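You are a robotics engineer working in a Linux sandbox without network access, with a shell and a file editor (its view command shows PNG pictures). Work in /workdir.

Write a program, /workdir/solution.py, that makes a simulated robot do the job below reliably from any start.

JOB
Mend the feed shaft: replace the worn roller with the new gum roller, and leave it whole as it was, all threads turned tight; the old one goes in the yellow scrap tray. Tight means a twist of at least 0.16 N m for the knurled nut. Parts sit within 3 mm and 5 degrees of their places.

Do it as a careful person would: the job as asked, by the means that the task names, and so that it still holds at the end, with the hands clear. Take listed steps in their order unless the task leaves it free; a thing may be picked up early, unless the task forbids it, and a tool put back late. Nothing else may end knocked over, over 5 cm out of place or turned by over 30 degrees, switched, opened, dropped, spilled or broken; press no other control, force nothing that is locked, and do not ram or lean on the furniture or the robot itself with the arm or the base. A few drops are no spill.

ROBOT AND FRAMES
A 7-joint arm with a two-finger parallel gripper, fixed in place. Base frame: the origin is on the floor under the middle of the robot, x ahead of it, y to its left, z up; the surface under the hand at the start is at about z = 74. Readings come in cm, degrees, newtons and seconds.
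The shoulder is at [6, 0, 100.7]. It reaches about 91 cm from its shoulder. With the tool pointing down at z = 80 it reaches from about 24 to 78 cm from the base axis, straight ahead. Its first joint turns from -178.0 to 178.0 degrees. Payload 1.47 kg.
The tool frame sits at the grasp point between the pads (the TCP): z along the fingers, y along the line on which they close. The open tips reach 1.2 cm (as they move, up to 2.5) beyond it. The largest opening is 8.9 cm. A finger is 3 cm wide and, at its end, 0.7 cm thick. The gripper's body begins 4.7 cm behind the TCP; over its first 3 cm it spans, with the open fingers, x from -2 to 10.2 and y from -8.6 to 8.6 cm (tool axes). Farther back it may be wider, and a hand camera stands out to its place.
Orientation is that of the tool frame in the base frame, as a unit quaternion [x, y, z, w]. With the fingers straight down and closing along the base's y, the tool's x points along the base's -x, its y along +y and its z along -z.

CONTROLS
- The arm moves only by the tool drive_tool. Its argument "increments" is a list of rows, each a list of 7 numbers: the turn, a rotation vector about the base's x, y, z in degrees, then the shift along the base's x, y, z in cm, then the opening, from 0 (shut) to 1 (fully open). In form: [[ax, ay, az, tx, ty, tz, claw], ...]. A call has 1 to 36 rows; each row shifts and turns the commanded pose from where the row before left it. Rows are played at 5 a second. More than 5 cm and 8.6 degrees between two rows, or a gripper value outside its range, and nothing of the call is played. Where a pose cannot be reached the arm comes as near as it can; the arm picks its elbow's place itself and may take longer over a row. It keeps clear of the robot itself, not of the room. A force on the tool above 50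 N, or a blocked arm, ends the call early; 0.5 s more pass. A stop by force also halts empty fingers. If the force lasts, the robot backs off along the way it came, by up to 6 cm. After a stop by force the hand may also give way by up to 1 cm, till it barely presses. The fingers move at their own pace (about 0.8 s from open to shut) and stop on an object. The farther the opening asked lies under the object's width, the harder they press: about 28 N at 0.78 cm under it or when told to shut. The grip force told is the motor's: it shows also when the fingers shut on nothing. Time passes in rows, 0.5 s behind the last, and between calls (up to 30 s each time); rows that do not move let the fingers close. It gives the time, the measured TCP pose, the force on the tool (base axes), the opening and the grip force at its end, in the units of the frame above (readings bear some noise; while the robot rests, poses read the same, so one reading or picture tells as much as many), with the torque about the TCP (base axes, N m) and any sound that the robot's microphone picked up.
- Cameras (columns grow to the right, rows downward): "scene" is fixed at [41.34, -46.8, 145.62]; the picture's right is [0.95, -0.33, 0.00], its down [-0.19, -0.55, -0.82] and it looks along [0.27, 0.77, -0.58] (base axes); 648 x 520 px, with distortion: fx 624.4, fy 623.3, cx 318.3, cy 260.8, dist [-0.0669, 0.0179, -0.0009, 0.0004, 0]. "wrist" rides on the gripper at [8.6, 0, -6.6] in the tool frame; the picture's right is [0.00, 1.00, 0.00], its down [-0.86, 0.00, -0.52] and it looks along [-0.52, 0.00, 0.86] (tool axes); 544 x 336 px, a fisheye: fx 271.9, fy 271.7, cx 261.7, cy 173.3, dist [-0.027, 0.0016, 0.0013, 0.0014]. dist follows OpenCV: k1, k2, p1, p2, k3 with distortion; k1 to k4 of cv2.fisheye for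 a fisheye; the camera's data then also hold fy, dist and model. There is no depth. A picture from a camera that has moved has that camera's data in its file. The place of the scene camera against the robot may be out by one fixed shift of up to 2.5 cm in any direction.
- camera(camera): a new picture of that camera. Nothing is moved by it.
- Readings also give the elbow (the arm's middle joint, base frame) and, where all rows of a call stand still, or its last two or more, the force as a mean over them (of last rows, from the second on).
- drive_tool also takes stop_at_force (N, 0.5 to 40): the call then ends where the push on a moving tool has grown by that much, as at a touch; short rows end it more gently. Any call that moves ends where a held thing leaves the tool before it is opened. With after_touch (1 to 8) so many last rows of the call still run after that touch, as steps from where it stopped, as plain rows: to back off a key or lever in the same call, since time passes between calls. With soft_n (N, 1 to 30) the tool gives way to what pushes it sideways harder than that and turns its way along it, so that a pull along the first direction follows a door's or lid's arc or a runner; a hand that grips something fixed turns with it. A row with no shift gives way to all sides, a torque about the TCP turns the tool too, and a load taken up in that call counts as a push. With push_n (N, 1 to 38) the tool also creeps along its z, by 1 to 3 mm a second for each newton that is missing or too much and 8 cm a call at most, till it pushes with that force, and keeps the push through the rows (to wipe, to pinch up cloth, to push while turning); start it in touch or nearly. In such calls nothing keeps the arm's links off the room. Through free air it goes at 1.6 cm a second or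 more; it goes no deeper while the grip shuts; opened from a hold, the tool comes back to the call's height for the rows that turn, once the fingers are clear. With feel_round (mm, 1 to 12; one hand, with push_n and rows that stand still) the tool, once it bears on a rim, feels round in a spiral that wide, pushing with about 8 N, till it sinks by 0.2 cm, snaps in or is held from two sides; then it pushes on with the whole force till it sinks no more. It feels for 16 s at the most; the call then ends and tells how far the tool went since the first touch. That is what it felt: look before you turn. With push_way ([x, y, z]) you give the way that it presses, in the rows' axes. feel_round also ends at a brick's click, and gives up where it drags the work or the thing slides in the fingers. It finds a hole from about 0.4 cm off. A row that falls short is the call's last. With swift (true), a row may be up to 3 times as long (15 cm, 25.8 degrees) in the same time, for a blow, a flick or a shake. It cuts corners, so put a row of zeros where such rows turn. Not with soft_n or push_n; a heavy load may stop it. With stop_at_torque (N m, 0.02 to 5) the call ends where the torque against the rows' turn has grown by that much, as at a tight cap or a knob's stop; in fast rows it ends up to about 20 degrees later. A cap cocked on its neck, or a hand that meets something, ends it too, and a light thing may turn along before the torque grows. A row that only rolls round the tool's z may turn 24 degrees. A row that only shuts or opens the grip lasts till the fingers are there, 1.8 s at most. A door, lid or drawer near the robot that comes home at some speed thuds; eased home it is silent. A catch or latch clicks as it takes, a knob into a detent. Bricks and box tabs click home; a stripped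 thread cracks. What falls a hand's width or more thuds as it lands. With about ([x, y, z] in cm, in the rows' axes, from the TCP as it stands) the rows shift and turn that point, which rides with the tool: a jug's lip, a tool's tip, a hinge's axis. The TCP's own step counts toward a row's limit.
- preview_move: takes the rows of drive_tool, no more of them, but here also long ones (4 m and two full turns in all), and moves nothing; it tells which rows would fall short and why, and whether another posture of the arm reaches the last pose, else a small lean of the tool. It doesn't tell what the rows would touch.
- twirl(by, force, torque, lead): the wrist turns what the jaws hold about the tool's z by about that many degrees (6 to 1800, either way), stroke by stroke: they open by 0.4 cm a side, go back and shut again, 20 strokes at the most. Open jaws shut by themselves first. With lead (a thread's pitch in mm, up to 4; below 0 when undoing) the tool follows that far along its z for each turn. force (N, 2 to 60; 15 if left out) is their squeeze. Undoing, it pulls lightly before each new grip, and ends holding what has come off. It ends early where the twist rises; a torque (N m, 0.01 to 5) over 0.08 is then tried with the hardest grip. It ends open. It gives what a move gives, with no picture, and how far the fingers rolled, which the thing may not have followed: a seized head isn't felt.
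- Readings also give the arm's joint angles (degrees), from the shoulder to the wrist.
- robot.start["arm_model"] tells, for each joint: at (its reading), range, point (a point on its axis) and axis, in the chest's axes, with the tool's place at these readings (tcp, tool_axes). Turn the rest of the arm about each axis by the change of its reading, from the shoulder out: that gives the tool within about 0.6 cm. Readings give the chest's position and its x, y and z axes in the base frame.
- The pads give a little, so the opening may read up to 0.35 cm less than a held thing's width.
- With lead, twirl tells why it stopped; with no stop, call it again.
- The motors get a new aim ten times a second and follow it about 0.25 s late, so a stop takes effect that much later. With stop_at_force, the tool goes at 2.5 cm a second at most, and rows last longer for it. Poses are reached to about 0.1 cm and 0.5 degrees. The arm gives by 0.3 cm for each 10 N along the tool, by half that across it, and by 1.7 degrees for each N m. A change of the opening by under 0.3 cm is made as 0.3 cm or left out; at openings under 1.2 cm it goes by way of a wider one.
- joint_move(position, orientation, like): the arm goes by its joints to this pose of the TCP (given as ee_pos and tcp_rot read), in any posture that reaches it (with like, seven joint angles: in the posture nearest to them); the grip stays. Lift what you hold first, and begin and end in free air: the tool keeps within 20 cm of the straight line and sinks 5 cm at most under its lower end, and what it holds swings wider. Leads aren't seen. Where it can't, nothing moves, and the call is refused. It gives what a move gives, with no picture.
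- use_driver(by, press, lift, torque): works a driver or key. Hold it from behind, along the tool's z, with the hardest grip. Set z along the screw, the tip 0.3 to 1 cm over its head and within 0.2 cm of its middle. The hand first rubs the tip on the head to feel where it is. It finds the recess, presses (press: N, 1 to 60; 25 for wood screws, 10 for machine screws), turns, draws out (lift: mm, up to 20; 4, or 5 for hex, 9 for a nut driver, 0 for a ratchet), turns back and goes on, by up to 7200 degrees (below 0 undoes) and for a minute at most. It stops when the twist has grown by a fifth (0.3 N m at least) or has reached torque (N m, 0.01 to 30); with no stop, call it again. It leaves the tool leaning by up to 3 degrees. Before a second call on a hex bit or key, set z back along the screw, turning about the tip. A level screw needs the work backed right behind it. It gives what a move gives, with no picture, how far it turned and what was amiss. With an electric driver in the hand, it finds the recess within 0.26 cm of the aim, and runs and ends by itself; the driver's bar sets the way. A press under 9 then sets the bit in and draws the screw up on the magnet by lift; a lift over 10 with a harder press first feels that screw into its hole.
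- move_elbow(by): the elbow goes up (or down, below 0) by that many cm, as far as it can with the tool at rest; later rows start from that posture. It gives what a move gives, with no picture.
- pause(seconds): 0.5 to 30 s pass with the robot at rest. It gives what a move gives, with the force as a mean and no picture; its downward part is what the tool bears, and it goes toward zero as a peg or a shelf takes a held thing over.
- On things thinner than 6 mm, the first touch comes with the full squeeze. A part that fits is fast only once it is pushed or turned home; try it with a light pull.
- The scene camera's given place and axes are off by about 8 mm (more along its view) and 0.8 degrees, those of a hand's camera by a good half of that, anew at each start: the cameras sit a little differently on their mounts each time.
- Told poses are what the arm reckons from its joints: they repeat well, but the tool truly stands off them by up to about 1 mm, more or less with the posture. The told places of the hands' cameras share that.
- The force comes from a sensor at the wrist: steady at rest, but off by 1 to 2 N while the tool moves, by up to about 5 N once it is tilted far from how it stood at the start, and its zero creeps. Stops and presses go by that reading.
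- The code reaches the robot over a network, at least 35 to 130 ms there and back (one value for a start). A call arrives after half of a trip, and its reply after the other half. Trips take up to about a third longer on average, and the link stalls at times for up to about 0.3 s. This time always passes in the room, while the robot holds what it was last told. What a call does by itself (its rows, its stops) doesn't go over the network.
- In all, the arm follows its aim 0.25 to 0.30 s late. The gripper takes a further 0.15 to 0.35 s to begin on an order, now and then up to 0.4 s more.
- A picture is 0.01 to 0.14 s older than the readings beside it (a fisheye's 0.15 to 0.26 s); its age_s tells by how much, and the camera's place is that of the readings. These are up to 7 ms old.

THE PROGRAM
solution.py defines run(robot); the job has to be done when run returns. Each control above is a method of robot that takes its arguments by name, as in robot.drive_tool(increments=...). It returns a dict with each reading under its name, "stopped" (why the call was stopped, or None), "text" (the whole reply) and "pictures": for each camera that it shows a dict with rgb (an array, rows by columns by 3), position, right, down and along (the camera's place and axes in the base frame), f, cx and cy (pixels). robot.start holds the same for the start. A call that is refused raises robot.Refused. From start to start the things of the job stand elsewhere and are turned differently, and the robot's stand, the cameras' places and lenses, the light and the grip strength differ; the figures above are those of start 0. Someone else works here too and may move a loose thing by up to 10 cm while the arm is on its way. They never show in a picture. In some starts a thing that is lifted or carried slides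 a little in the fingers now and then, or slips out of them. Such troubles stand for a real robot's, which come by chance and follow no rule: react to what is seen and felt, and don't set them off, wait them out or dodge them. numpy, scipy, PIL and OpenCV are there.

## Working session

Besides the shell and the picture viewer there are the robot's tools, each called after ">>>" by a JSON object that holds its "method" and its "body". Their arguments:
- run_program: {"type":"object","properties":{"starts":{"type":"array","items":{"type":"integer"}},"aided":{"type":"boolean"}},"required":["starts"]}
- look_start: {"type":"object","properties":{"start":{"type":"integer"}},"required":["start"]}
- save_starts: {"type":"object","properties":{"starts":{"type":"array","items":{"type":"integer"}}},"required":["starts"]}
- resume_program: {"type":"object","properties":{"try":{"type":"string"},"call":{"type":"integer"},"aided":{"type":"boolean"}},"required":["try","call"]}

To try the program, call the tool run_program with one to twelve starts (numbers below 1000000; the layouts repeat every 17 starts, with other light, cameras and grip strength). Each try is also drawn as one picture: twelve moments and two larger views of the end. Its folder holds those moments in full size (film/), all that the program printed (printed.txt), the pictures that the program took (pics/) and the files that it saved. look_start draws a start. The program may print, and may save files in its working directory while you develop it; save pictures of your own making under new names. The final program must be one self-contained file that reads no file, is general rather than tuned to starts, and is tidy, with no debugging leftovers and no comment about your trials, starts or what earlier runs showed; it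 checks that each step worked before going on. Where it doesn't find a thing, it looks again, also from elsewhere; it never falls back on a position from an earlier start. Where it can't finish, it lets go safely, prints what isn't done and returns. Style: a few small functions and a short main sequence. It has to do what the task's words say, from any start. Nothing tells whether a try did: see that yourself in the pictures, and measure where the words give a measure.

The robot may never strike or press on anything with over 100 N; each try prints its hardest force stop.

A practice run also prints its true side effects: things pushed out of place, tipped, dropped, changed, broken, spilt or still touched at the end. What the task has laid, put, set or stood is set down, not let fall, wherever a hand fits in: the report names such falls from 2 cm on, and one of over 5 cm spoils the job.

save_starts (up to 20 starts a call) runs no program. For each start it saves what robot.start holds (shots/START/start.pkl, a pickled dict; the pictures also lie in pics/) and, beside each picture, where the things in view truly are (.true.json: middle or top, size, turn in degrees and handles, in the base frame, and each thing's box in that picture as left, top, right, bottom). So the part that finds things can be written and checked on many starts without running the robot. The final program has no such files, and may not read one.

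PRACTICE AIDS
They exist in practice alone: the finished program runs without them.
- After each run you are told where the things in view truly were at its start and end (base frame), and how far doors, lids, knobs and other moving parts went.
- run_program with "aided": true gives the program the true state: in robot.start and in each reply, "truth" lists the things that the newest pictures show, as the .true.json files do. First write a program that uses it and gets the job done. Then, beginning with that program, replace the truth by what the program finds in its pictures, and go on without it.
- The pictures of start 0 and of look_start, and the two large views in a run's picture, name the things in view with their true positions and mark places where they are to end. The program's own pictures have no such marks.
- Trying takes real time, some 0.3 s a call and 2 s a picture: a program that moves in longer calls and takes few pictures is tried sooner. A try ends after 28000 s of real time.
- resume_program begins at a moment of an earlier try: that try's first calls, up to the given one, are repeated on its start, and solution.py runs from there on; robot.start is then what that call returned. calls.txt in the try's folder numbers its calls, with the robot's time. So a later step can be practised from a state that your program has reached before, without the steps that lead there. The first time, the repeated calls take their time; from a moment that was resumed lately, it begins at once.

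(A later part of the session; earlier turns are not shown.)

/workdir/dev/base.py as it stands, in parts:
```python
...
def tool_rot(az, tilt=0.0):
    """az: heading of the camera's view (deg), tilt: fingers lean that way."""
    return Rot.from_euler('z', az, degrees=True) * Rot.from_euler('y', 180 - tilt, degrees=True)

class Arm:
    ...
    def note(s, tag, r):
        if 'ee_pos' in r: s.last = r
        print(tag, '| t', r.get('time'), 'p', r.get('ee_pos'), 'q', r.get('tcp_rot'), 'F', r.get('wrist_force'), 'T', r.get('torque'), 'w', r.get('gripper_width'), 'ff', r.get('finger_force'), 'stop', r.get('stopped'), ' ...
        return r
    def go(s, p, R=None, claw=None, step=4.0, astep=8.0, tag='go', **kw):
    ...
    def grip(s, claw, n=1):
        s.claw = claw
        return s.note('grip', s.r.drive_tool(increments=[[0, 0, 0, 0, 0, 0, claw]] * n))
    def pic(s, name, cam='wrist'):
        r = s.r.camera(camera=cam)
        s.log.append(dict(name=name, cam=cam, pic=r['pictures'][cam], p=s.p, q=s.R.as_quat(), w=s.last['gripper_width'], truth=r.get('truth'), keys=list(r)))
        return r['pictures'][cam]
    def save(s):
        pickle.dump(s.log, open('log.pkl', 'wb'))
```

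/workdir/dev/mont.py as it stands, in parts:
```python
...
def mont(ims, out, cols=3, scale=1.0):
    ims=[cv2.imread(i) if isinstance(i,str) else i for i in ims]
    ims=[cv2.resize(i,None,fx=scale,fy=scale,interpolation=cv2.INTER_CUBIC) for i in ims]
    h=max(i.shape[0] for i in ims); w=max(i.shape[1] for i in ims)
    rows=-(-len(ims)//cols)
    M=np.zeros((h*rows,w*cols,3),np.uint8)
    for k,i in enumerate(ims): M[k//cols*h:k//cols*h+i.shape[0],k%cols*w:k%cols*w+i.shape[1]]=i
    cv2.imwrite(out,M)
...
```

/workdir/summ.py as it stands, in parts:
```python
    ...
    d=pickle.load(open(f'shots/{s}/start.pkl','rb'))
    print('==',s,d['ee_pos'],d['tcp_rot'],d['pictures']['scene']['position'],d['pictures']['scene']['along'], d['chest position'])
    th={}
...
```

View /workdir/pics/a.png

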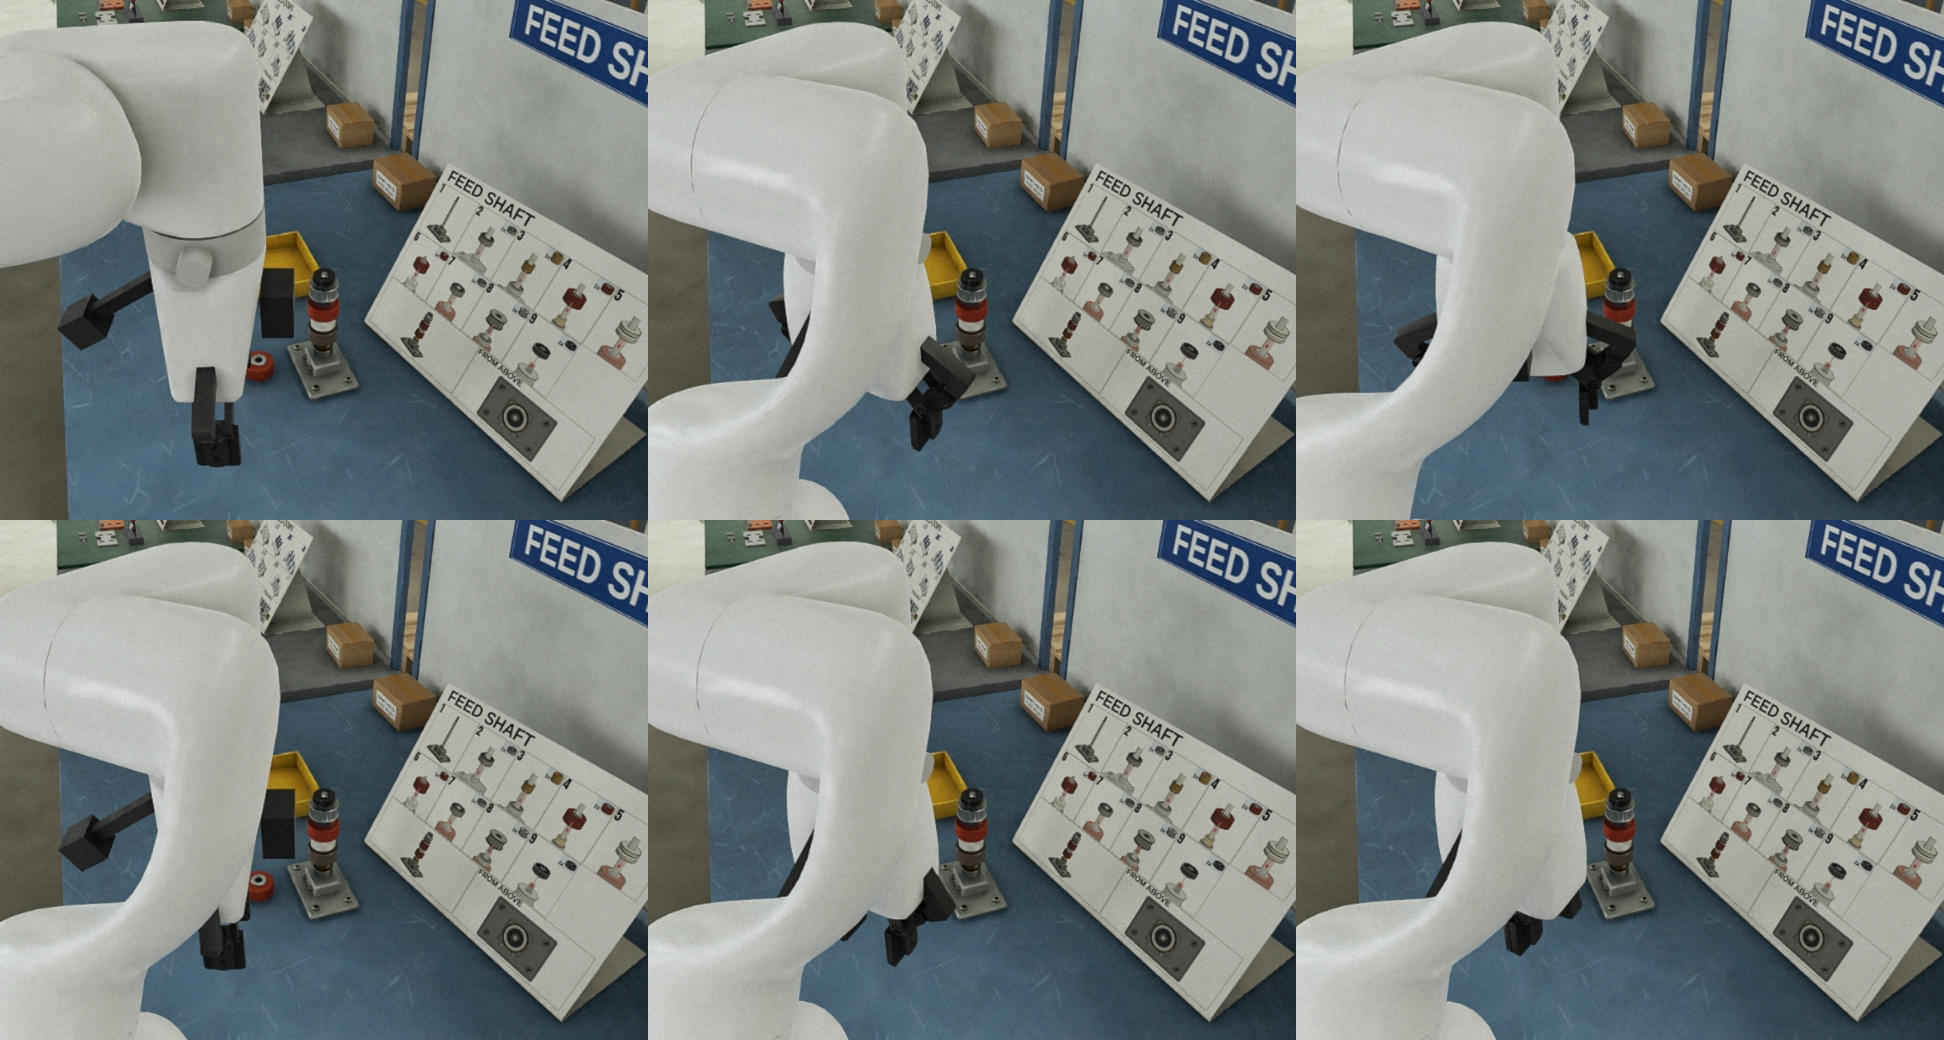

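View /workdir/pics/b.png

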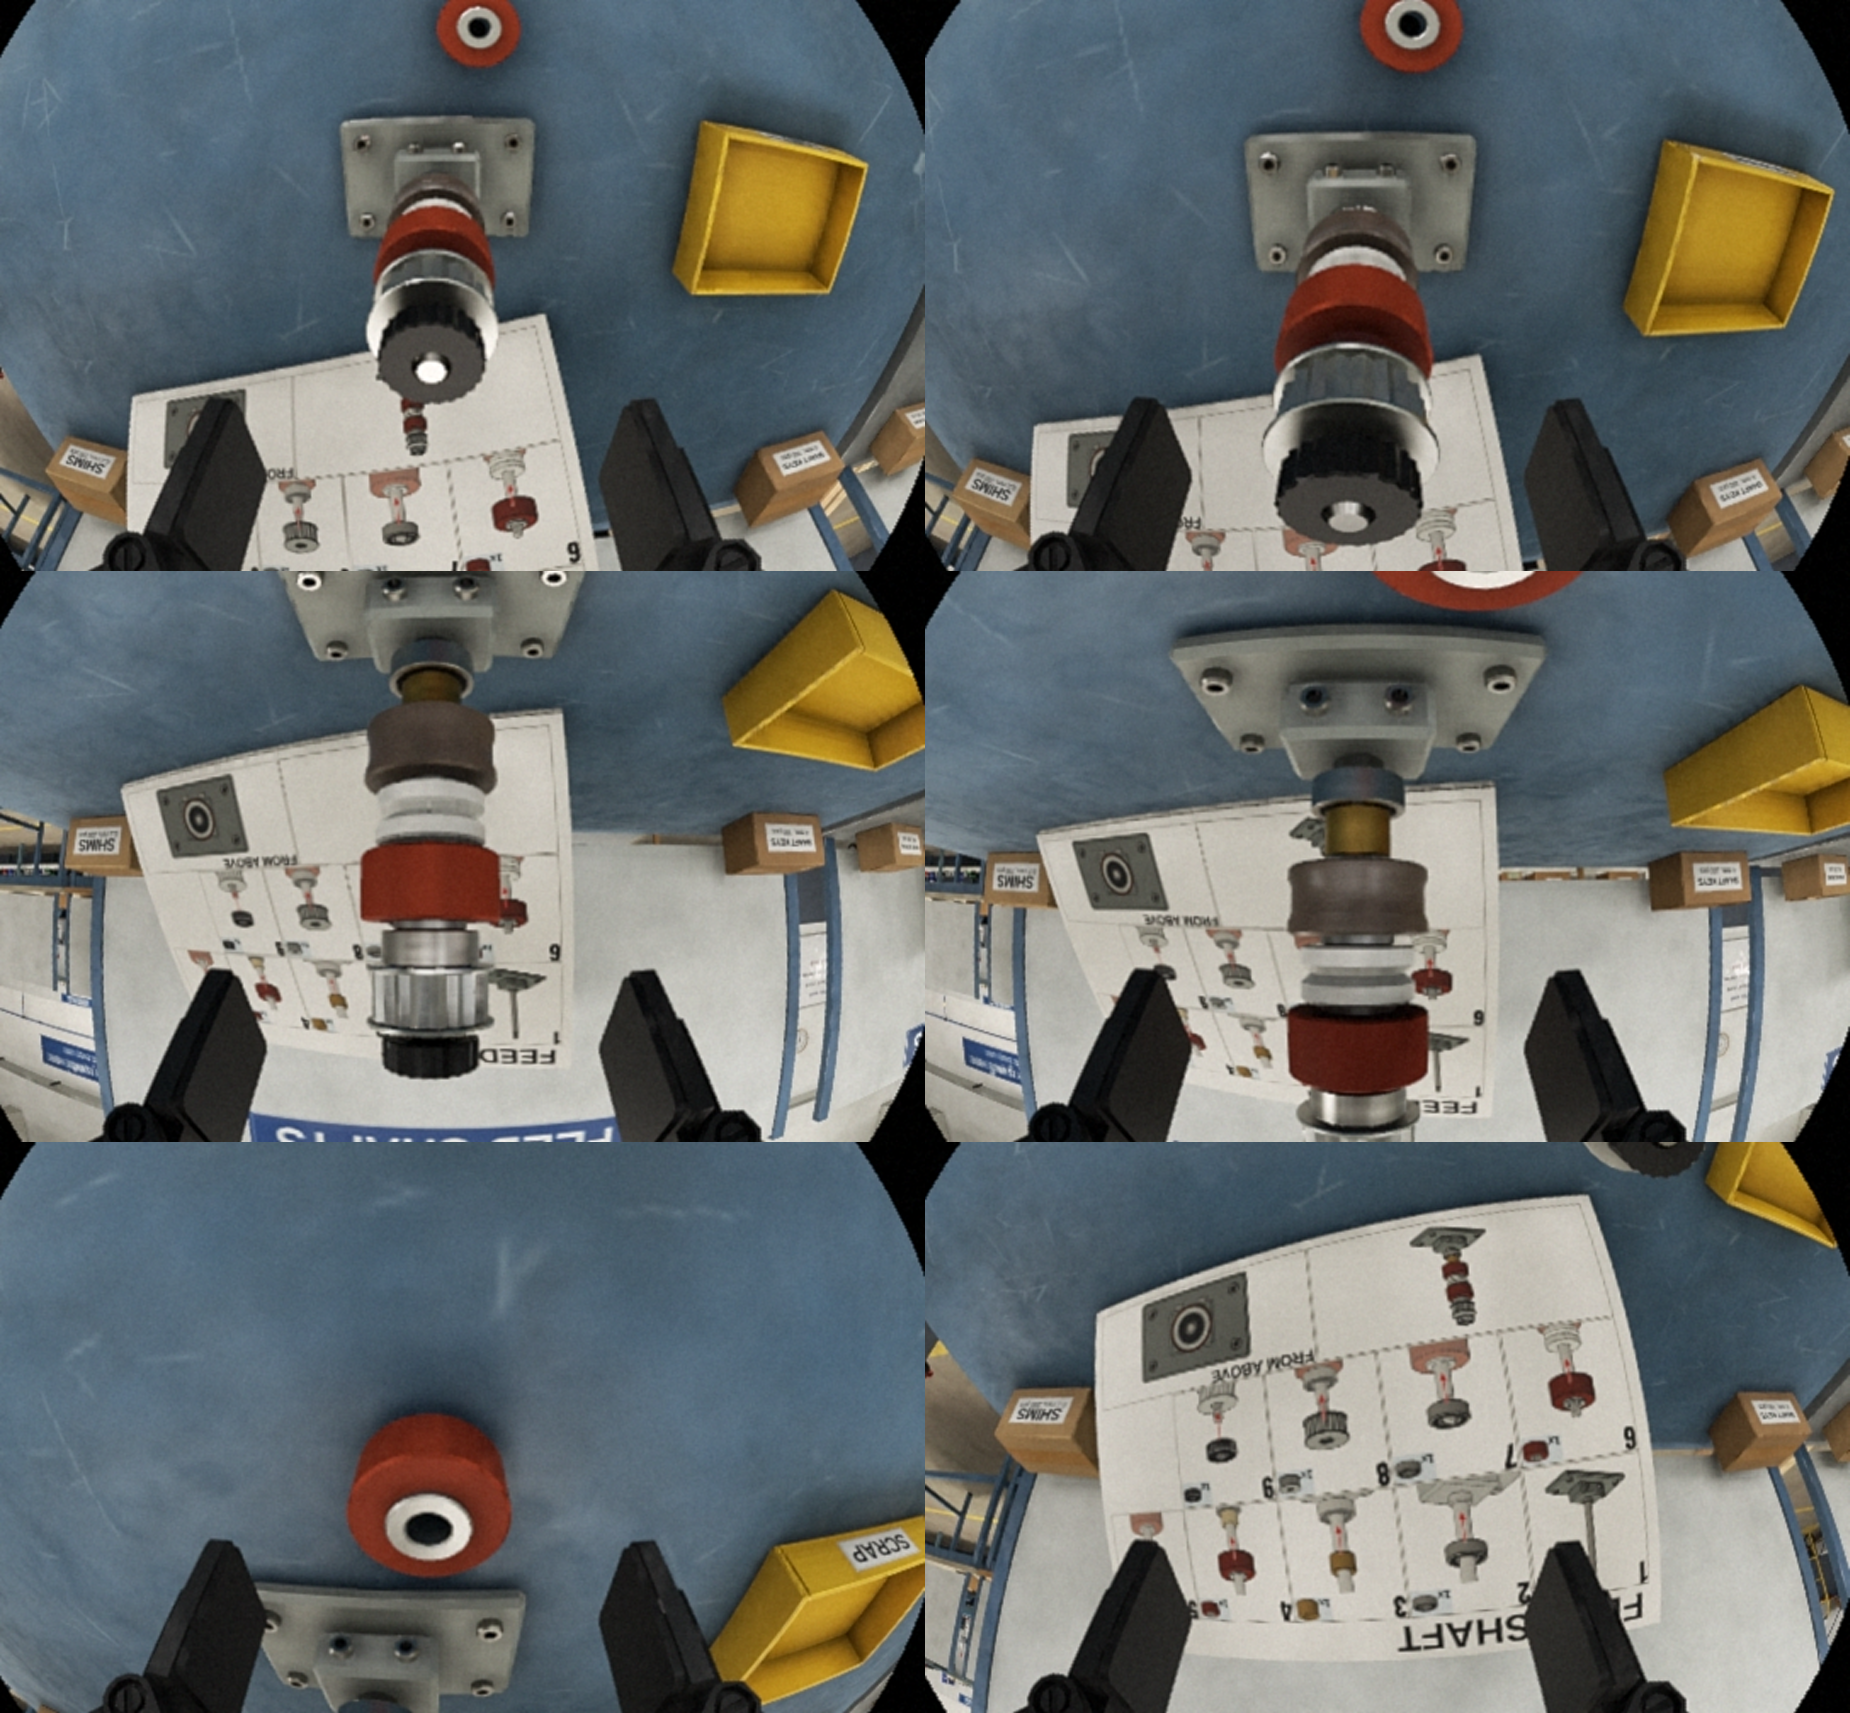

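```bash
cd /workdir; cat > dev/cam.py <<'E'
import numpy as np, cv2, pickle
from scipy.spatial.transform import Rotation as Rot
def proj(pic,P):
    P=np.atleast_2d(P)-pic['position']
    x,y,z=P@pic['right'],P@pic['down'],P@pic['along']
    d=pic['dist']
    if pic['model']=='fisheye':
        r=np.hypot(x,y)+1e-12; t=np.arctan2(r,z); td=t*(1+d[0]*t**2+d[1]*t**4+d[2]*t**6+d[3]*t**8)
        u,v=x/r*td,y/r*td
    else:
        x,y=x/z,y/z; r2=x*x+y*y; k=1+d[0]*r2+d[1]*r2**2+d[4]*r2**3
        u=x*k+2*d[2]*x*y+d[3]*(r2+2*x*x); v=y*k+d[2]*(r2+2*y*y)+2*d[3]*x*y
    return np.c_[pic['f']*u+pic['cx'],pic['fy']*v+pic['cy']]
def rect(pic,o,ex,ey,xr,yr,s):
    xs=np.arange(xr[0],xr[1],1/s); ys=np.arange(yr[0],yr[1],1/s)
    X,Y=np.meshgrid(xs,ys)
    uv=proj(pic,o+X.reshape(-1,1)*ex+Y.reshape(-1,1)*ey).astype(np.float32)
    return cv2.remap(np.ascontiguousarray(pic['rgb'][:,:,::-1]),uv[:,0].reshape(X.shape),uv[:,1].reshape(X.shape),cv2.INTER_CUBIC)
def grid(im,xr,yr,s,step=1):
    for x in np.arange(np.ceil(xr[0]),xr[1],step):
        u=int(round((x-xr[0])*s)); im[::4,u]=(0,255,0) if x else (0,0,255); cv2.putText(im,f'{x:g}',(u+1,10),0,0.35,(0,255,255))
    for y in np.arange(np.ceil(yr[0]),yr[1],step):
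        v=int(round((y-yr[0])*s)); im[v,::4]=(0,255,0) if y else (0,0,255); cv2.putText(im,f'{y:g}',(1,v-1),0,0.35,(0,255,255))
    return im
E
cat > dev/geo.py <<'E'
import sys; sys.path.insert(0,'dev')
from cam import *; from mont import mont
out=[]
for s in (5,4,2,12,10,13):
    d=pickle.load(open(f'shots/{s}/start.pkl','rb')); pic=d['pictures']['scene']
    R=Rot.from_quat(d['tcp_rot']).as_matrix(); p=np.array(d['ee_pos'])
    ex=R[:,0] if s not in (12,) else R[:,1]
    out.append(grid(rect(pic,p,ex,R[:,2],(-10,12),(-20,4),28),(-10,12),(-20,4),28))
mont(out,'pics/a.png',3)
L=pickle.load(open('runs/002_start0/log.pkl','rb'))
out=[]
for e in L:
    if e['name'] in('side_hi','side_lo'):
        out.append(grid(rect(e['pic'],np.array([66,20,0.]),np.array([0,1,0.]),np.array([0,0,1.]),(-6,6),(73,95),50),(-6,6),(73,95),50))
mont(out,'pics/b.png',3)
E
python3 dev/geo.py
```

```text
(no output)
```

View /workdir/pics/a.png

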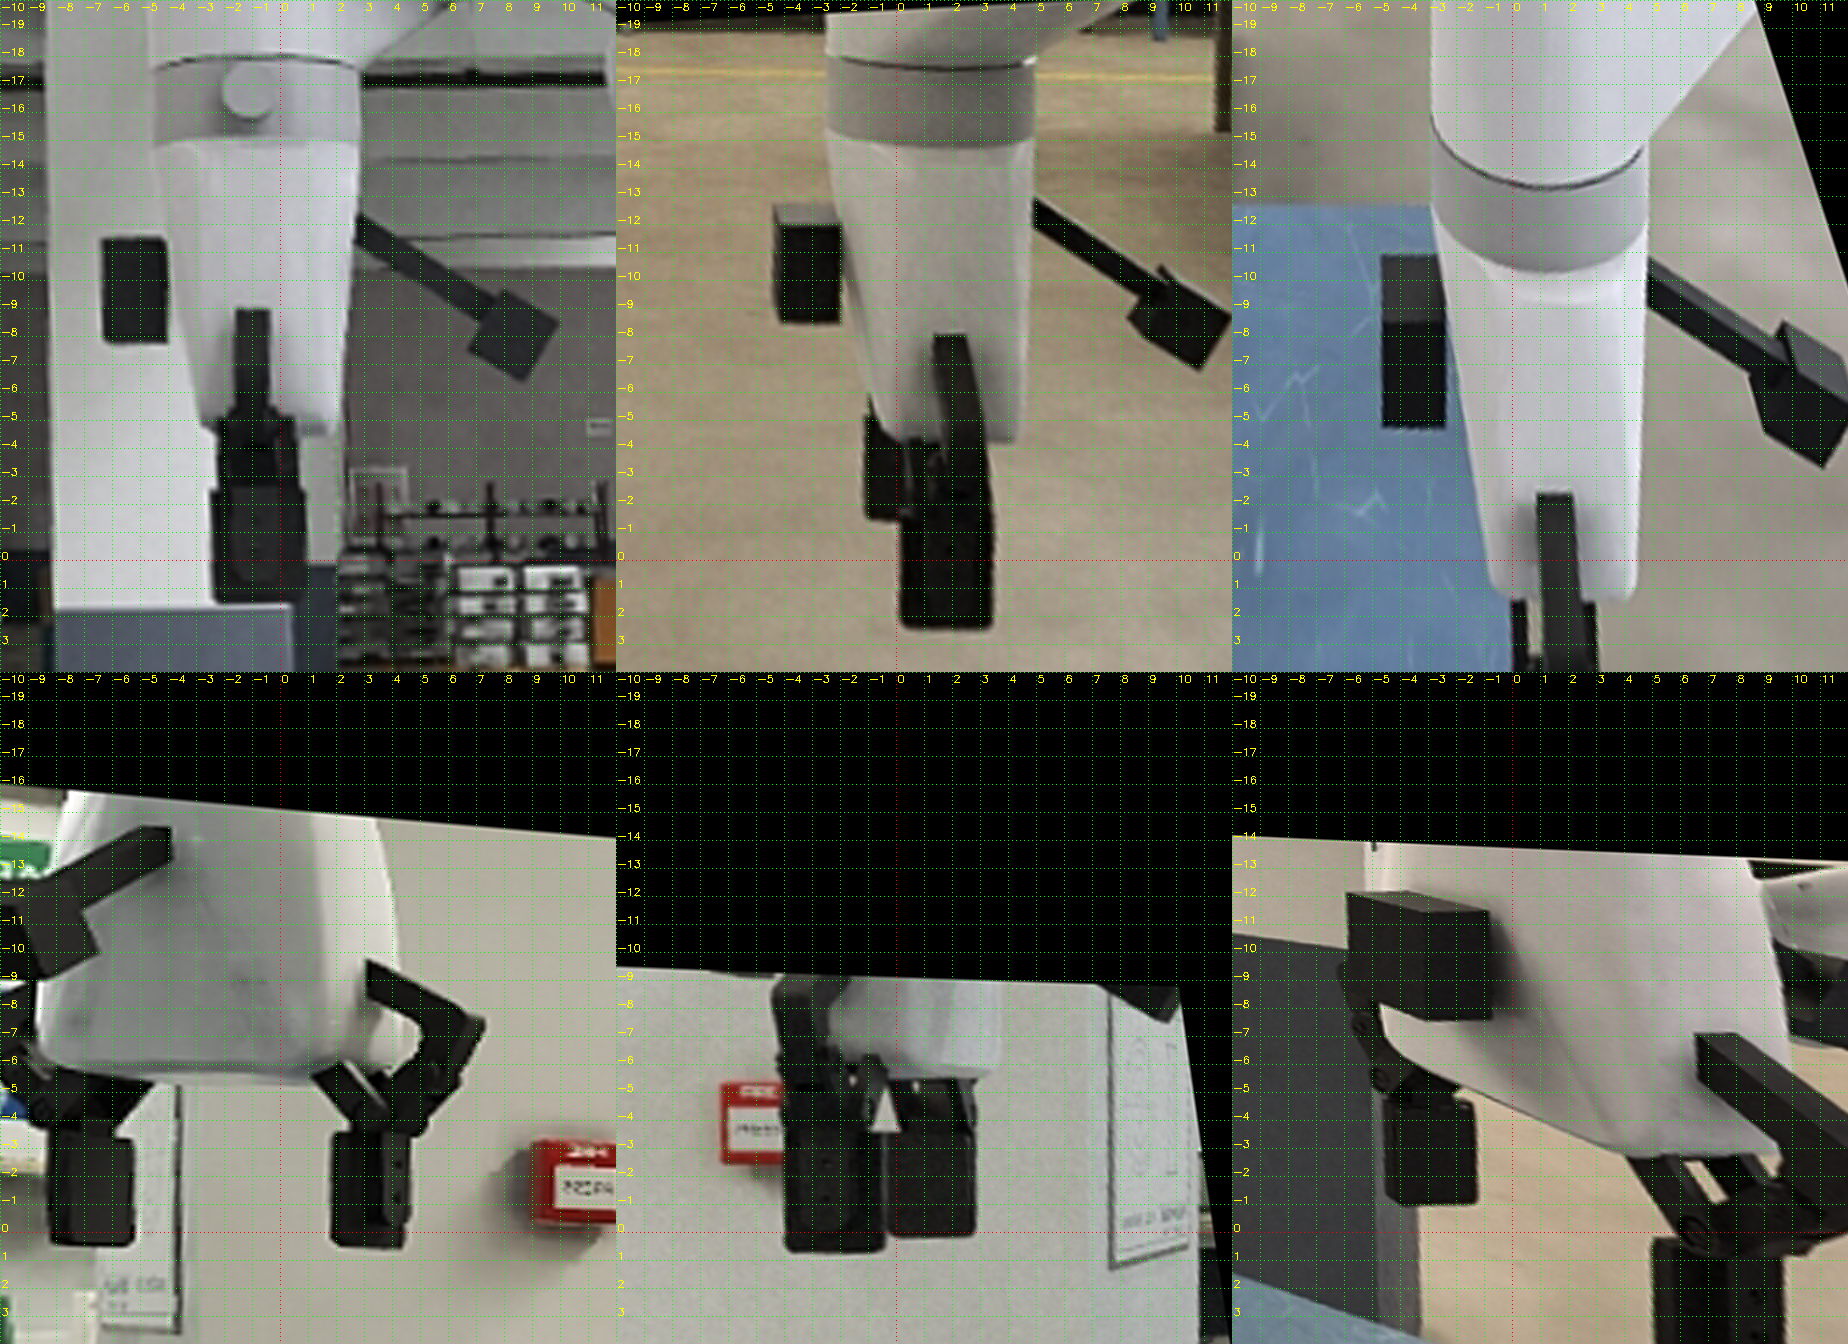

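View /workdir/pics/b.png

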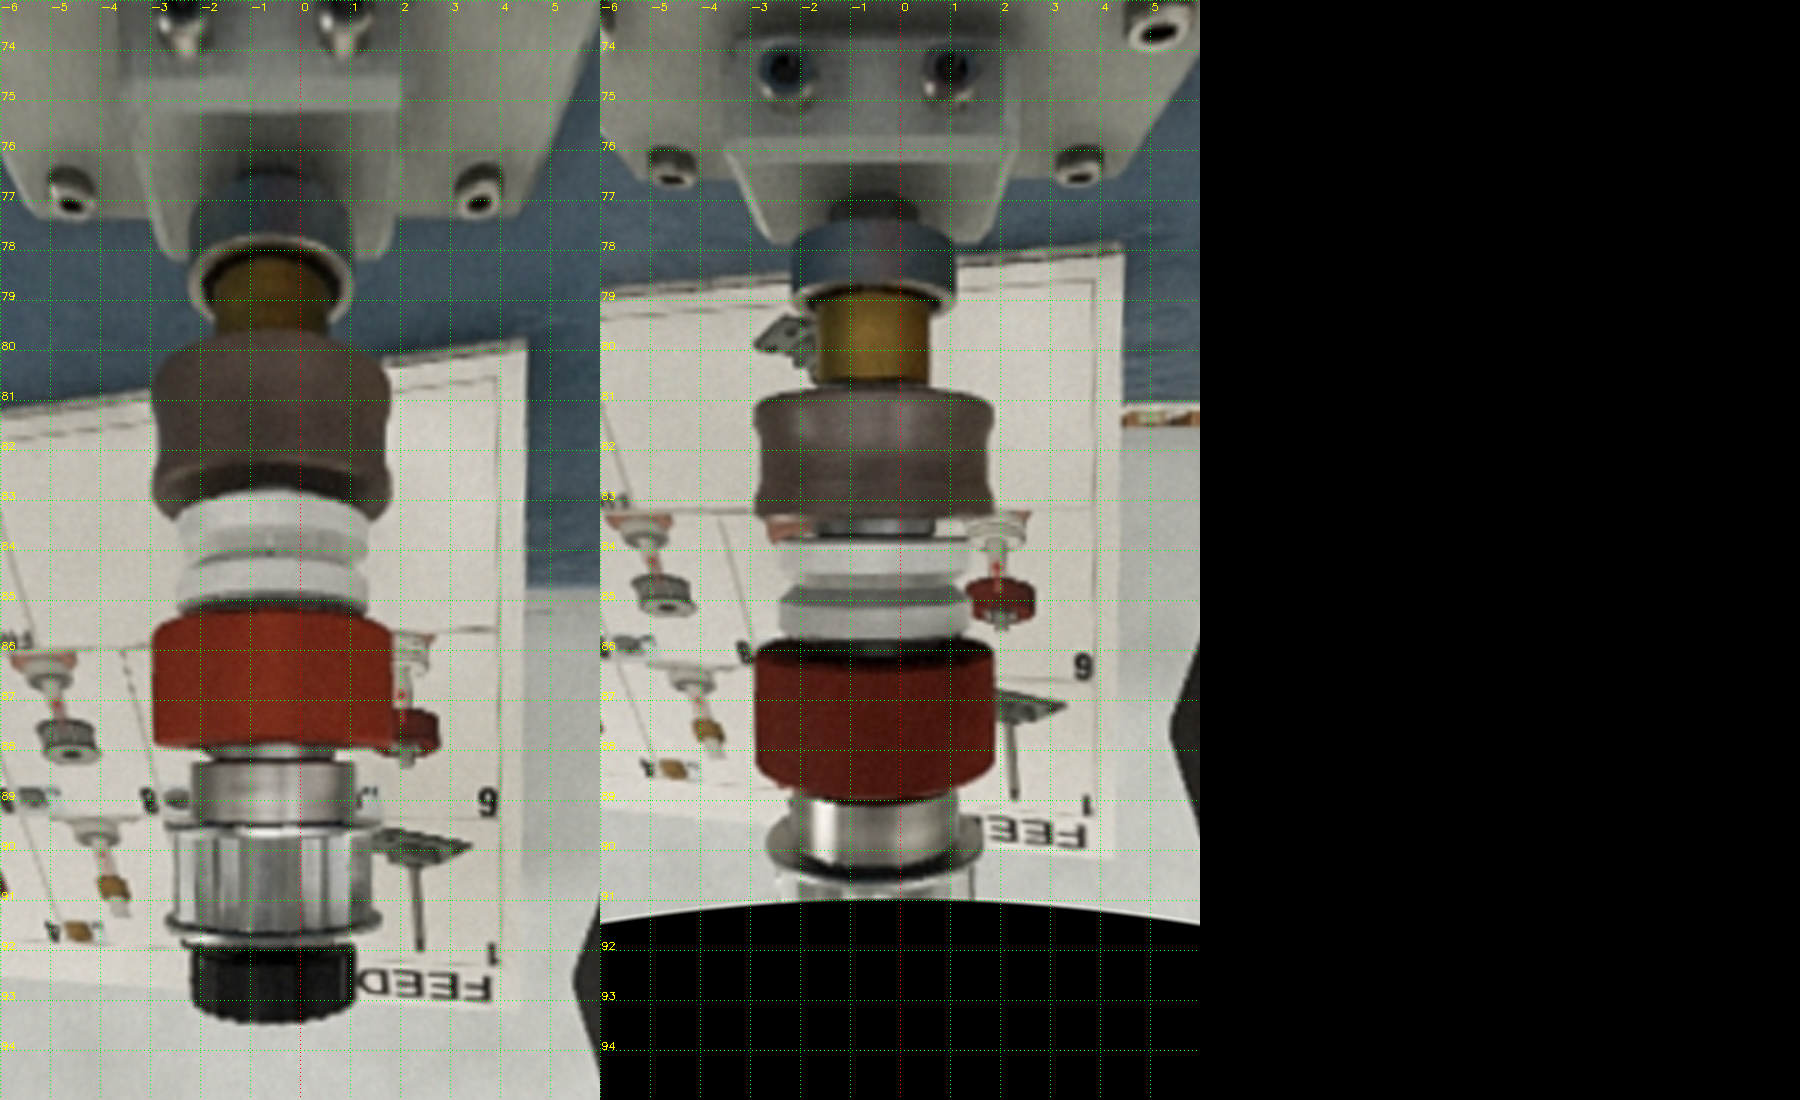

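```bash
cd /workdir; cat dev/base.py > solution.py; cat >> solution.py <<'E'

def tr(r, name):
    for t in r.get('truth', []):
        if t['name'] == name: print('   TRUTH', t)

def run(robot):
    a = Arm(robot)
    a.go([60, 18, 104], tool_rot(0))
    for i in range(3): a.go([66, 20, 98], tool_rot(0))
    a.note('zero', robot.drive_tool(increments=[[0,0,0,0,0,0,1.0]]*3))
    for i in range(6): a.note('+0.03x', robot.drive_tool(increments=[[0,0,0,0.03,0,0,1.0]]))
    for i in range(6): a.note('-0.03x', robot.drive_tool(increments=[[0,0,0,-0.03,0,0,1.0]]))
    for i in range(4): a.note('+0.03y', robot.drive_tool(increments=[[0,0,0,0,0.03,0,1.0]]))
    for i in range(4): a.note('-0.03y', robot.drive_tool(increments=[[0,0,0,0,-0.03,0,1.0]]))
    a.go([66, 20, 93.95], tool_rot(0), claw=0.55)
    a.go([66, 20, 93.95], tool_rot(0))
    a.grip(0.0); a.grip(0.0, 3); a.pic('nutgrip')
    a.grip(0.5)
    for k in range(3):
        r = a.note('twirl', robot.twirl(by=-720, lead=-1.25, force=25, torque=0.6)); print(r['text'])
        a.pic(f'tw{k}'); tr(a.log[-1], 'knurled nut')
        if r['gripper_width'] < 3.4: break
    a.save()
E
```

```text
(no output)
```

>>> {"method": "run_program", "body": {"starts": [0], "aided": true}}

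```text
start 0: the program ran to its end; ended at 222 s after 37 calls; force stops 0; side effects: none; picture: runs/003_start0/film.png
truly, at the start (base frame, cm): shaft bearing middle [66.0, 20.0, 78.5], turned -90.0 degrees; brass spacer middle [66.0, 20.0, 79.9], turned -90.0 degrees; gum roller middle [56.4, 22.4, 75.4], turned -96.0 degrees; grooved pulley middle [66.0, 20.0, 84.4], turned -90.0 degrees; gum roller middle [66.0, 20.0, 86.7], turned -90.0 degrees; shaft bearing middle [66.0, 20.0, 88.6], turned -90.0 degrees; timing pulley middle [66.0, 20.0, 90.2], turned -90.0 degrees; knurled nut middle [66.0, 20.0, 92.0], turned -90.0 degrees; worn roller middle [66.0, 20.0, 82.1], turned -90.0 degrees; yellow scrap tray top [67.0, 46.0, 74.4], turned -90.0 degrees
truly, at the end (base frame, cm): shaft bearing middle [66.0, 20.0, 78.5], turned -90.0 degrees; brass spacer middle [66.0, 20.0, 79.9], turned -90.0 degrees; gum roller middle [56.4, 22.4, 75.4], turned -96.0 degrees; grooved pulley middle [66.0, 20.0, 84.4], turned -90.0 degrees; gum roller middle [66.0, 20.0, 86.7], turned -90.0 degrees; shaft bearing middle [66.0, 20.0, 88.6], turned -90.0 degrees; timing pulley middle [66.0, 20.0, 90.2], turned -90.0 degrees; knurled nut middle [66.0, 20.0, 92.9], turned -120.0 degrees; worn roller middle [66.0, 20.0, 82.1], turned -90.0 degrees; yellow scrap tray top [67.0, 46.0, 74.4], turned -90.0 degrees; leaflet middle [91.1, 10.0, 87.3], turned -75.0 degrees; scrap tray middle [67.0, 46.0, 75.7], turned -90.0 degrees
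 F [0.0, -0.3, 0.0] T [0.04, -0.01, 0.0] w 3.21 ff 28.0 stop None pics []
grip | t 30.1 p [66.01, 19.99, 94.02] q [0.0, 1.0, -0.001, 0.001] F [-0.4, -0.1, 0.2] T [0.01, -0.06, 0.01] w 3.21 ff 27.6 stop None pics []
grip | t 31.4 p [66.01, 19.99, 94.02] q [0.0, 1.0, -0.001, 0.001] F [-0.2, -0.1, 0.0] T [0.01, -0.04, 0.0] w 4.48 ff 0.0 stop None pics []
twirl | t 96.1 p [65.96, 20.0, 94.27] q [0.173, 0.985, -0.002, 0.001] F [0.0, 0.2, 0.0] T [-0.04, -0.01, 0.01] w 4.76 ff 0.0 stop None pics []
time: 96.1
ee_pos: [65.96, 20.0, 94.27]
tcp_rot: [0.173, 0.985, -0.002, 0.001]
wrist_force: [0.0, 0.2, 0.0]
mean force: [-0.2, 0.16, -0.04]
torque: [-0.04, -0.01, 0.01]
gripper_width: 4.76
finger_force: 0.0
joint angles: [13.8, 33.8, 6.8, 74.3, -4.3, 72.0, -139.3]
elbow: [25.91, 5.49, 122.11]
chest position: [-0.0, -0.01, 100.7]
chest axes: [[1.0, 0.0, 0.0], [0.0, 1.0, 0.0], [0.0, 0.0, 1.0]]
fingers rolled: -700.0
strokes: 5
   TRUTH {'name': 'knurled nut', 'centre': [66.0, 20.0, 92.3], 'size': [3.2, 3.2, 1.4], 'yaw': -119.0, 'tilt': 0, 'foot_top_z': [91.6, 93.0]}
twirl | t 158.9 p [65.97, 19.96, 94.61] q [0.175, 0.985, 0.004, 0.003] F [-0.3, 0.1, 0.1] T [-0.03, -0.05, 0.0] w 4.76 ff 0.1 stop None pics []
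time: 158.9
ee_pos: [65.97, 19.96, 94.61]
tcp_rot: [0.175, 0.985, 0.004, 0.003]
wrist_force: [-0.3, 0.1, 0.1]
mean force: [-0.5, 0.21, 0.05]
torque: [-0.03, -0.05, 0.0]
gripper_width: 4.76
finger_force: 0.1
joint angles: [3.0, 34.8, 22.3, 74.7, -13.0, 72.4, -134.4]
elbow: [26.59, 3.1, 122.01]
chest position: [-0.0, -0.01, 100.7]
chest axes: [[1.0, 0.0, 0.0], [0.0, 1.0, 0.0], [0.0, 0.0, 1.0]]
fingers rolled: -720.0
strokes: 5
   TRUTH {'name': 'knurled nut', 'centre': [66.0, 20.0, 92.6], 'size': [3.2, 3.2, 1.4], 'yaw': -119.0, 'tilt': 0, 'foot_top_z': [91.9, 93.3]}
twirl | t 221.4 p [65.99, 19.97, 94.9] q [0.174, 0.985, 0.005, 0.003] F [-0.6, -0.1, 0.6] T [0.01, -0.09, 0.01] w 4.76 ff 0.1 stop None pics []
time: 221.4
ee_pos: [65.99, 19.97, 94.9]
tcp_rot: [0.174, 0.985, 0.005, 0.003]
wrist_force: [-0.6, -0.1, 0.6]
mean force: [-0.46, 0.14, 0.42]
torque: [0.01, -0.09, 0.01]
gripper_width: 4.76
finger_force: 0.1
joint angles: [0.2, 35.7, 26.7, 73.9, -15.6, 73.5, -133.2]
elbow: [26.89, 2.38, 121.82]
chest position: [-0.0, -0.01, 100.7]
chest axes: [[1.0, 0.0, 0.0], [0.0, 1.0, 0.0], [0.0, 0.0, 1.0]]
fingers rolled: -720.0
strokes: 5
   TRUTH {'name': 'knurled nut', 'centre': [66.0, 20.0, 92.9], 'size': [3.2, 3.2, 1.4], 'yaw': -120.0, 'tilt': 0, 'foot_top_z': [92.2, 93.6]}
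```

```bash
cd /workdir; cat runs/003_start0/printed.txt
```

```text
go | t 3.0 p [60.01, 17.95, 104.08] q [0.0, 1.0, 0.0, 0.0] F [0.1, -0.2, 0.1] T [0.03, 0.01, 0.0] w 8.88 ff 0.2 stop None pics []
go | t 4.9 p [66.0, 20.07, 98.0] q [0.0, 1.0, 0.0, 0.0] F [0.0, 0.0, 0.5] T [0.0, -0.01, 0.0] w 8.88 ff 0.0 stop None pics []
go | t 6.5 p [65.96, 19.96, 97.9] q [0.0, 1.0, 0.0, 0.0] F [0.1, 0.0, 0.5] T [0.0, 0.01, 0.01] w 8.88 ff 0.0 stop None pics []
go | t 7.3 p [66.11, 20.07, 98.03] q [0.0, 1.0, 0.0, 0.0] F [0.0, -0.1, 0.5] T [0.02, -0.01, 0.0] w 8.88 ff 0.1 stop None pics []
zero | t 8.5 p [66.1, 20.05, 98.02] q [0.0, 1.0, 0.0, 0.0] F [0.0, -0.3, 0.3] T [0.04, -0.01, 0.01] w 8.88 ff 0.0 stop None pics []
+0.03x | t 9.3 p [66.1, 20.06, 98.02] q [0.0, 1.0, 0.0, 0.0] F [0.0, 0.0, 0.1] T [0.0, 0.0, 0.01] w 8.88 ff 0.1 stop None pics []
+0.03x | t 10.1 p [66.1, 20.06, 98.02] q [0.0, 1.0, 0.0, 0.0] F [0.1, -0.3, 0.1] T [0.04, 0.0, 0.0] w 8.88 ff 0.1 stop None pics []
+0.03x | t 10.9 p [66.18, 20.02, 98.03] q [0.0, 1.0, 0.0, 0.0] F [0.2, 0.2, 0.3] T [-0.02, 0.03, 0.0] w 8.88 ff 0.1 stop None pics []
+0.03x | t 11.7 p [66.18, 20.02, 98.04] q [0.0, 1.0, 0.0, 0.0] F [0.2, 0.3, 0.3] T [-0.03, 0.03, 0.0] w 8.88 ff 0.1 stop None pics []
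+0.03x | t 12.5 p [66.18, 20.02, 98.04] q [0.0, 1.0, 0.0, 0.0] F [0.1, 0.3, 0.4] T [-0.04, 0.01, 0.0] w 8.88 ff 0.0 stop None pics []
+0.03x | t 13.3 p [66.18, 20.02, 98.04] q [0.0, 1.0, 0.0, 0.0] F [0.1, 0.2, 0.3] T [-0.03, 0.0, 0.0] w 8.88 ff 0.1 stop None pics []
-0.03x | t 14.1 p [66.18, 20.02, 98.04] q [0.0, 1.0, 0.0, 0.0] F [0.2, 0.3, 0.1] T [-0.04, 0.02, 0.0] w 8.88 ff 0.1 stop None pics []
-0.03x | t 14.9 p [66.18, 20.02, 98.04] q [0.0, 1.0, 0.0, 0.0] F [0.1, 0.4, 0.5] T [-0.06, 0.01, -0.01] w 8.88 ff 0.1 stop None pics []
-0.03x | t 15.8 p [66.18, 20.02, 98.04] q [0.0, 1.0, 0.0, 0.0] F [0.1, 0.2, 0.3] T [-0.02, 0.01, 0.0] w 8.88 ff 0.1 stop None pics []
-0.03x | t 16.6 p [66.1, 20.05, 98.02] q [0.0, 1.0, 0.0, 0.0] F [0.1, 0.1, 0.3] T [-0.01, 0.02, 0.01] w 8.88 ff 0.1 stop None pics []
-0.03x | t 17.4 p [66.1, 20.05, 98.0] q [0.0, 1.0, 0.0, 0.0] F [0.1, -0.1, 0.0] T [0.01, 0.02, 0.0] w 8.88 ff 0.1 stop None pics []
-0.03x | t 18.2 p [66.1, 20.05, 98.0] q [0.0, 1.0, 0.0, 0.0] F [-0.1, 0.0, 0.2] T [0.0, -0.01, 0.0] w 8.88 ff 0.1 stop None pics []
+0.03y | t 19.0 p [66.1, 20.05, 98.0] q [0.0, 1.0, 0.0, 0.0] F [0.1, 0.0, 0.5] T [0.0, 0.01, 0.01] w 8.88 ff 0.0 stop None pics []
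+0.03y | t 19.8 p [66.1, 20.05, 98.0] q [0.0, 1.0, 0.0, 0.0] F [0.1, 0.2, 0.3] T [-0.03, 0.02, 0.01] w 8.88 ff 0.1 stop None pics []
+0.03y | t 20.6 p [66.03, 20.2, 98.0] q [0.0, 1.0, 0.0, 0.0] F [0.2, -0.1, 0.1] T [0.02, 0.02, 0.0] w 8.88 ff 0.1 stop None pics []
+0.03y | t 21.4 p [66.03, 20.19, 98.01] q [0.0, 1.0, 0.0, 0.0] F [0.1, 0.1, 0.2] T [-0.01, 0.01, 0.0] w 8.88 ff 0.1 stop None pics []
-0.03y | t 22.2 p [66.03, 20.19, 98.0] q [0.0, 1.0, 0.0, 0.0] F [0.0, -0.1, 0.3] T [0.02, -0.01, 0.0] w 8.88 ff 0.1 stop None pics []
-0.03y | t 23.0 p [66.1, 20.04, 98.04] q [0.0, 1.0, 0.0, 0.0] F [0.1, 0.1, 0.2] T [-0.02, 0.01, 0.0] w 8.88 ff 0.1 stop None pics []
-0.03y | t 23.8 p [66.1, 20.05, 98.03] q [0.0, 1.0, 0.0, 0.0] F [0.0, 0.0, 0.2] T [0.0, -0.01, 0.01] w 8.88 ff 0.0 stop None pics []
-0.03y | t 24.6 p [66.1, 20.05, 98.03] q [0.0, 1.0, 0.0, 0.0] F [0.0, -0.1, 0.3] T [0.02, 0.0, 0.01] w 8.88 ff 0.0 stop None pics []
go | t 26.1 p [65.96, 19.97, 93.86] q [0.0, 1.0, 0.0, 0.0] F [0.0, 0.0, 0.4] T [0.01, -0.01, 0.0] w 4.89 ff 0.1 stop None pics []
go | t 26.9 p [65.98, 19.97, 93.99] q [0.0, 1.0, 0.0, 0.0] F [-0.2, -0.1, 0.4] T [0.02, -0.04, 0.0] w 4.89 ff 0.0 stop None pics []
grip | t 28.9 p [66.01, 19.99, 94.02] q [0.0, 1.0, -0.001, 0.001] F [0.0, -0.3, 0.0] T [0.04, -0.01, 0.0] w 3.21 ff 28.0 stop None pics []
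grip | t 30.1 p [66.01, 19.99, 94.02] q [0.0, 1.0, -0.001, 0.001] F [-0.4, -0.1, 0.2] T [0.01, -0.06, 0.01] w 3.21 ff 27.6 stop None pics []
grip | t 31.4 p [66.01, 19.99, 94.02] q [0.0, 1.0, -0.001, 0.001] F [-0.2, -0.1, 0.0] T [0.01, -0.04, 0.0] w 4.48 ff 0.0 stop None pics []
twirl | t 96.1 p [65.96, 20.0, 94.27] q [0.173, 0.985, -0.002, 0.001] F [0.0, 0.2, 0.0] T [-0.04, -0.01, 0.01] w 4.76 ff 0.0 stop None pics []
time: 96.1
ee_pos: [65.96, 20.0, 94.27]
tcp_rot: [0.173, 0.985, -0.002, 0.001]
wrist_force: [0.0, 0.2, 0.0]
mean force: [-0.2, 0.16, -0.04]
torque: [-0.04, -0.01, 0.01]
gripper_width: 4.76
finger_force: 0.0
joint angles: [13.8, 33.8, 6.8, 74.3, -4.3, 72.0, -139.3]
elbow: [25.91, 5.49, 122.11]
chest position: [-0.0, -0.01, 100.7]
chest axes: [[1.0, 0.0, 0.0], [0.0, 1.0, 0.0], [0.0, 0.0, 1.0]]
fingers rolled: -700.0
strokes: 5
   TRUTH {'name': 'knurled nut', 'centre': [66.0, 20.0, 92.3], 'size': [3.2, 3.2, 1.4], 'yaw': -119.0, 'tilt': 0, 'foot_top_z': [91.6, 93.0]}
twirl | t 158.9 p [65.97, 19.96, 94.61] q [0.175, 0.985, 0.004, 0.003] F [-0.3, 0.1, 0.1] T [-0.03, -0.05, 0.0] w 4.76 ff 0.1 stop None pics []
time: 158.9
ee_pos: [65.97, 19.96, 94.61]
tcp_rot: [0.175, 0.985, 0.004, 0.003]
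wrist_force: [-0.3, 0.1, 0.1]
mean force: [-0.5, 0.21, 0.05]
torque: [-0.03, -0.05, 0.0]
gripper_width: 4.76
finger_force: 0.1
joint angles: [3.0, 34.8, 22.3, 74.7, -13.0, 72.4, -134.4]
elbow: [26.59, 3.1, 122.01]
chest position: [-0.0, -0.01, 100.7]
chest axes: [[1.0, 0.0, 0.0], [0.0, 1.0, 0.0], [0.0, 0.0, 1.0]]
fingers rolled: -720.0
strokes: 5
   TRUTH {'name': 'knurled nut', 'centre': [66.0, 20.0, 92.6], 'size': [3.2, 3.2, 1.4], 'yaw': -119.0, 'tilt': 0, 'foot_top_z': [91.9, 93.3]}
twirl | t 221.4 p [65.99, 19.97, 94.9] q [0.174, 0.985, 0.005, 0.003] F [-0.6, -0.1, 0.6] T [0.01, -0.09, 0.01] w 4.76 ff 0.1 stop None pics []
time: 221.4
ee_pos: [65.99, 19.97, 94.9]
tcp_rot: [0.174, 0.985, 0.005, 0.003]
wrist_force: [-0.6, -0.1, 0.6]
mean force: [-0.46, 0.14, 0.42]
torque: [0.01, -0.09, 0.01]
gripper_width: 4.76
finger_force: 0.1
joint angles: [0.2, 35.7, 26.7, 73.9, -15.6, 73.5, -133.2]
elbow: [26.89, 2.38, 121.82]
chest position: [-0.0, -0.01, 100.7]
chest axes: [[1.0, 0.0, 0.0], [0.0, 1.0, 0.0], [0.0, 0.0, 1.0]]
fingers rolled: -720.0
strokes: 5
   TRUTH {'name': 'knurled nut', 'centre': [66.0, 20.0, 92.9], 'size': [3.2, 3.2, 1.4], 'yaw': -120.0, 'tilt': 0, 'foot_top_z': [92.2, 93.6]}
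```

```bash
cd /workdir; tail -5 runs/003_start0/calls.txt; python3 -c "
import pickle
L=pickle.load(open('runs/003_start0/log.pkl','rb')); print(L[0]['keys'])"; cat dev/base.py > solution.py; cat >> solution.py <<'E'

def tr(r, name):
    for t in r.get('truth', []):
        if t['name'] == name: print('   TRUTH', t)

def run(robot):
    a = Arm(robot)
    for k in range(5):
        r = a.note('twirl', robot.twirl(by=-720, lead=-1.5, force=25, torque=0.6)); print(r['text'].split('chest axes')[1])
        a.pic(f'tw{k}'); tr(a.log[-1], 'knurled nut')
        if r['gripper_width'] < 3.4: break
    a.claw = 0
    a.go(a.p + [0,0,1]); a.pic('up1'); tr(a.log[-1], 'knurled nut')
    a.go(a.p + [0,0,2]); a.pic('up3'); tr(a.log[-1], 'knurled nut')
    a.go(a.p + [0,0,3]); a.pic('up6'); tr(a.log[-1], 'knurled nut')
    a.go([60, 20, 100], tool_rot(0, 30)); a.go([60, 20, 96], tool_rot(0, 45)); a.pic('side')
    a.save()
E
```

```text
33 96.2 s camera
34 158.9 s twirl
35 159.0 s camera
36 221.4 s twirl
37 221.5 s camera
['stopped', 'text', 'taken', 'truth', 'pictures']
```

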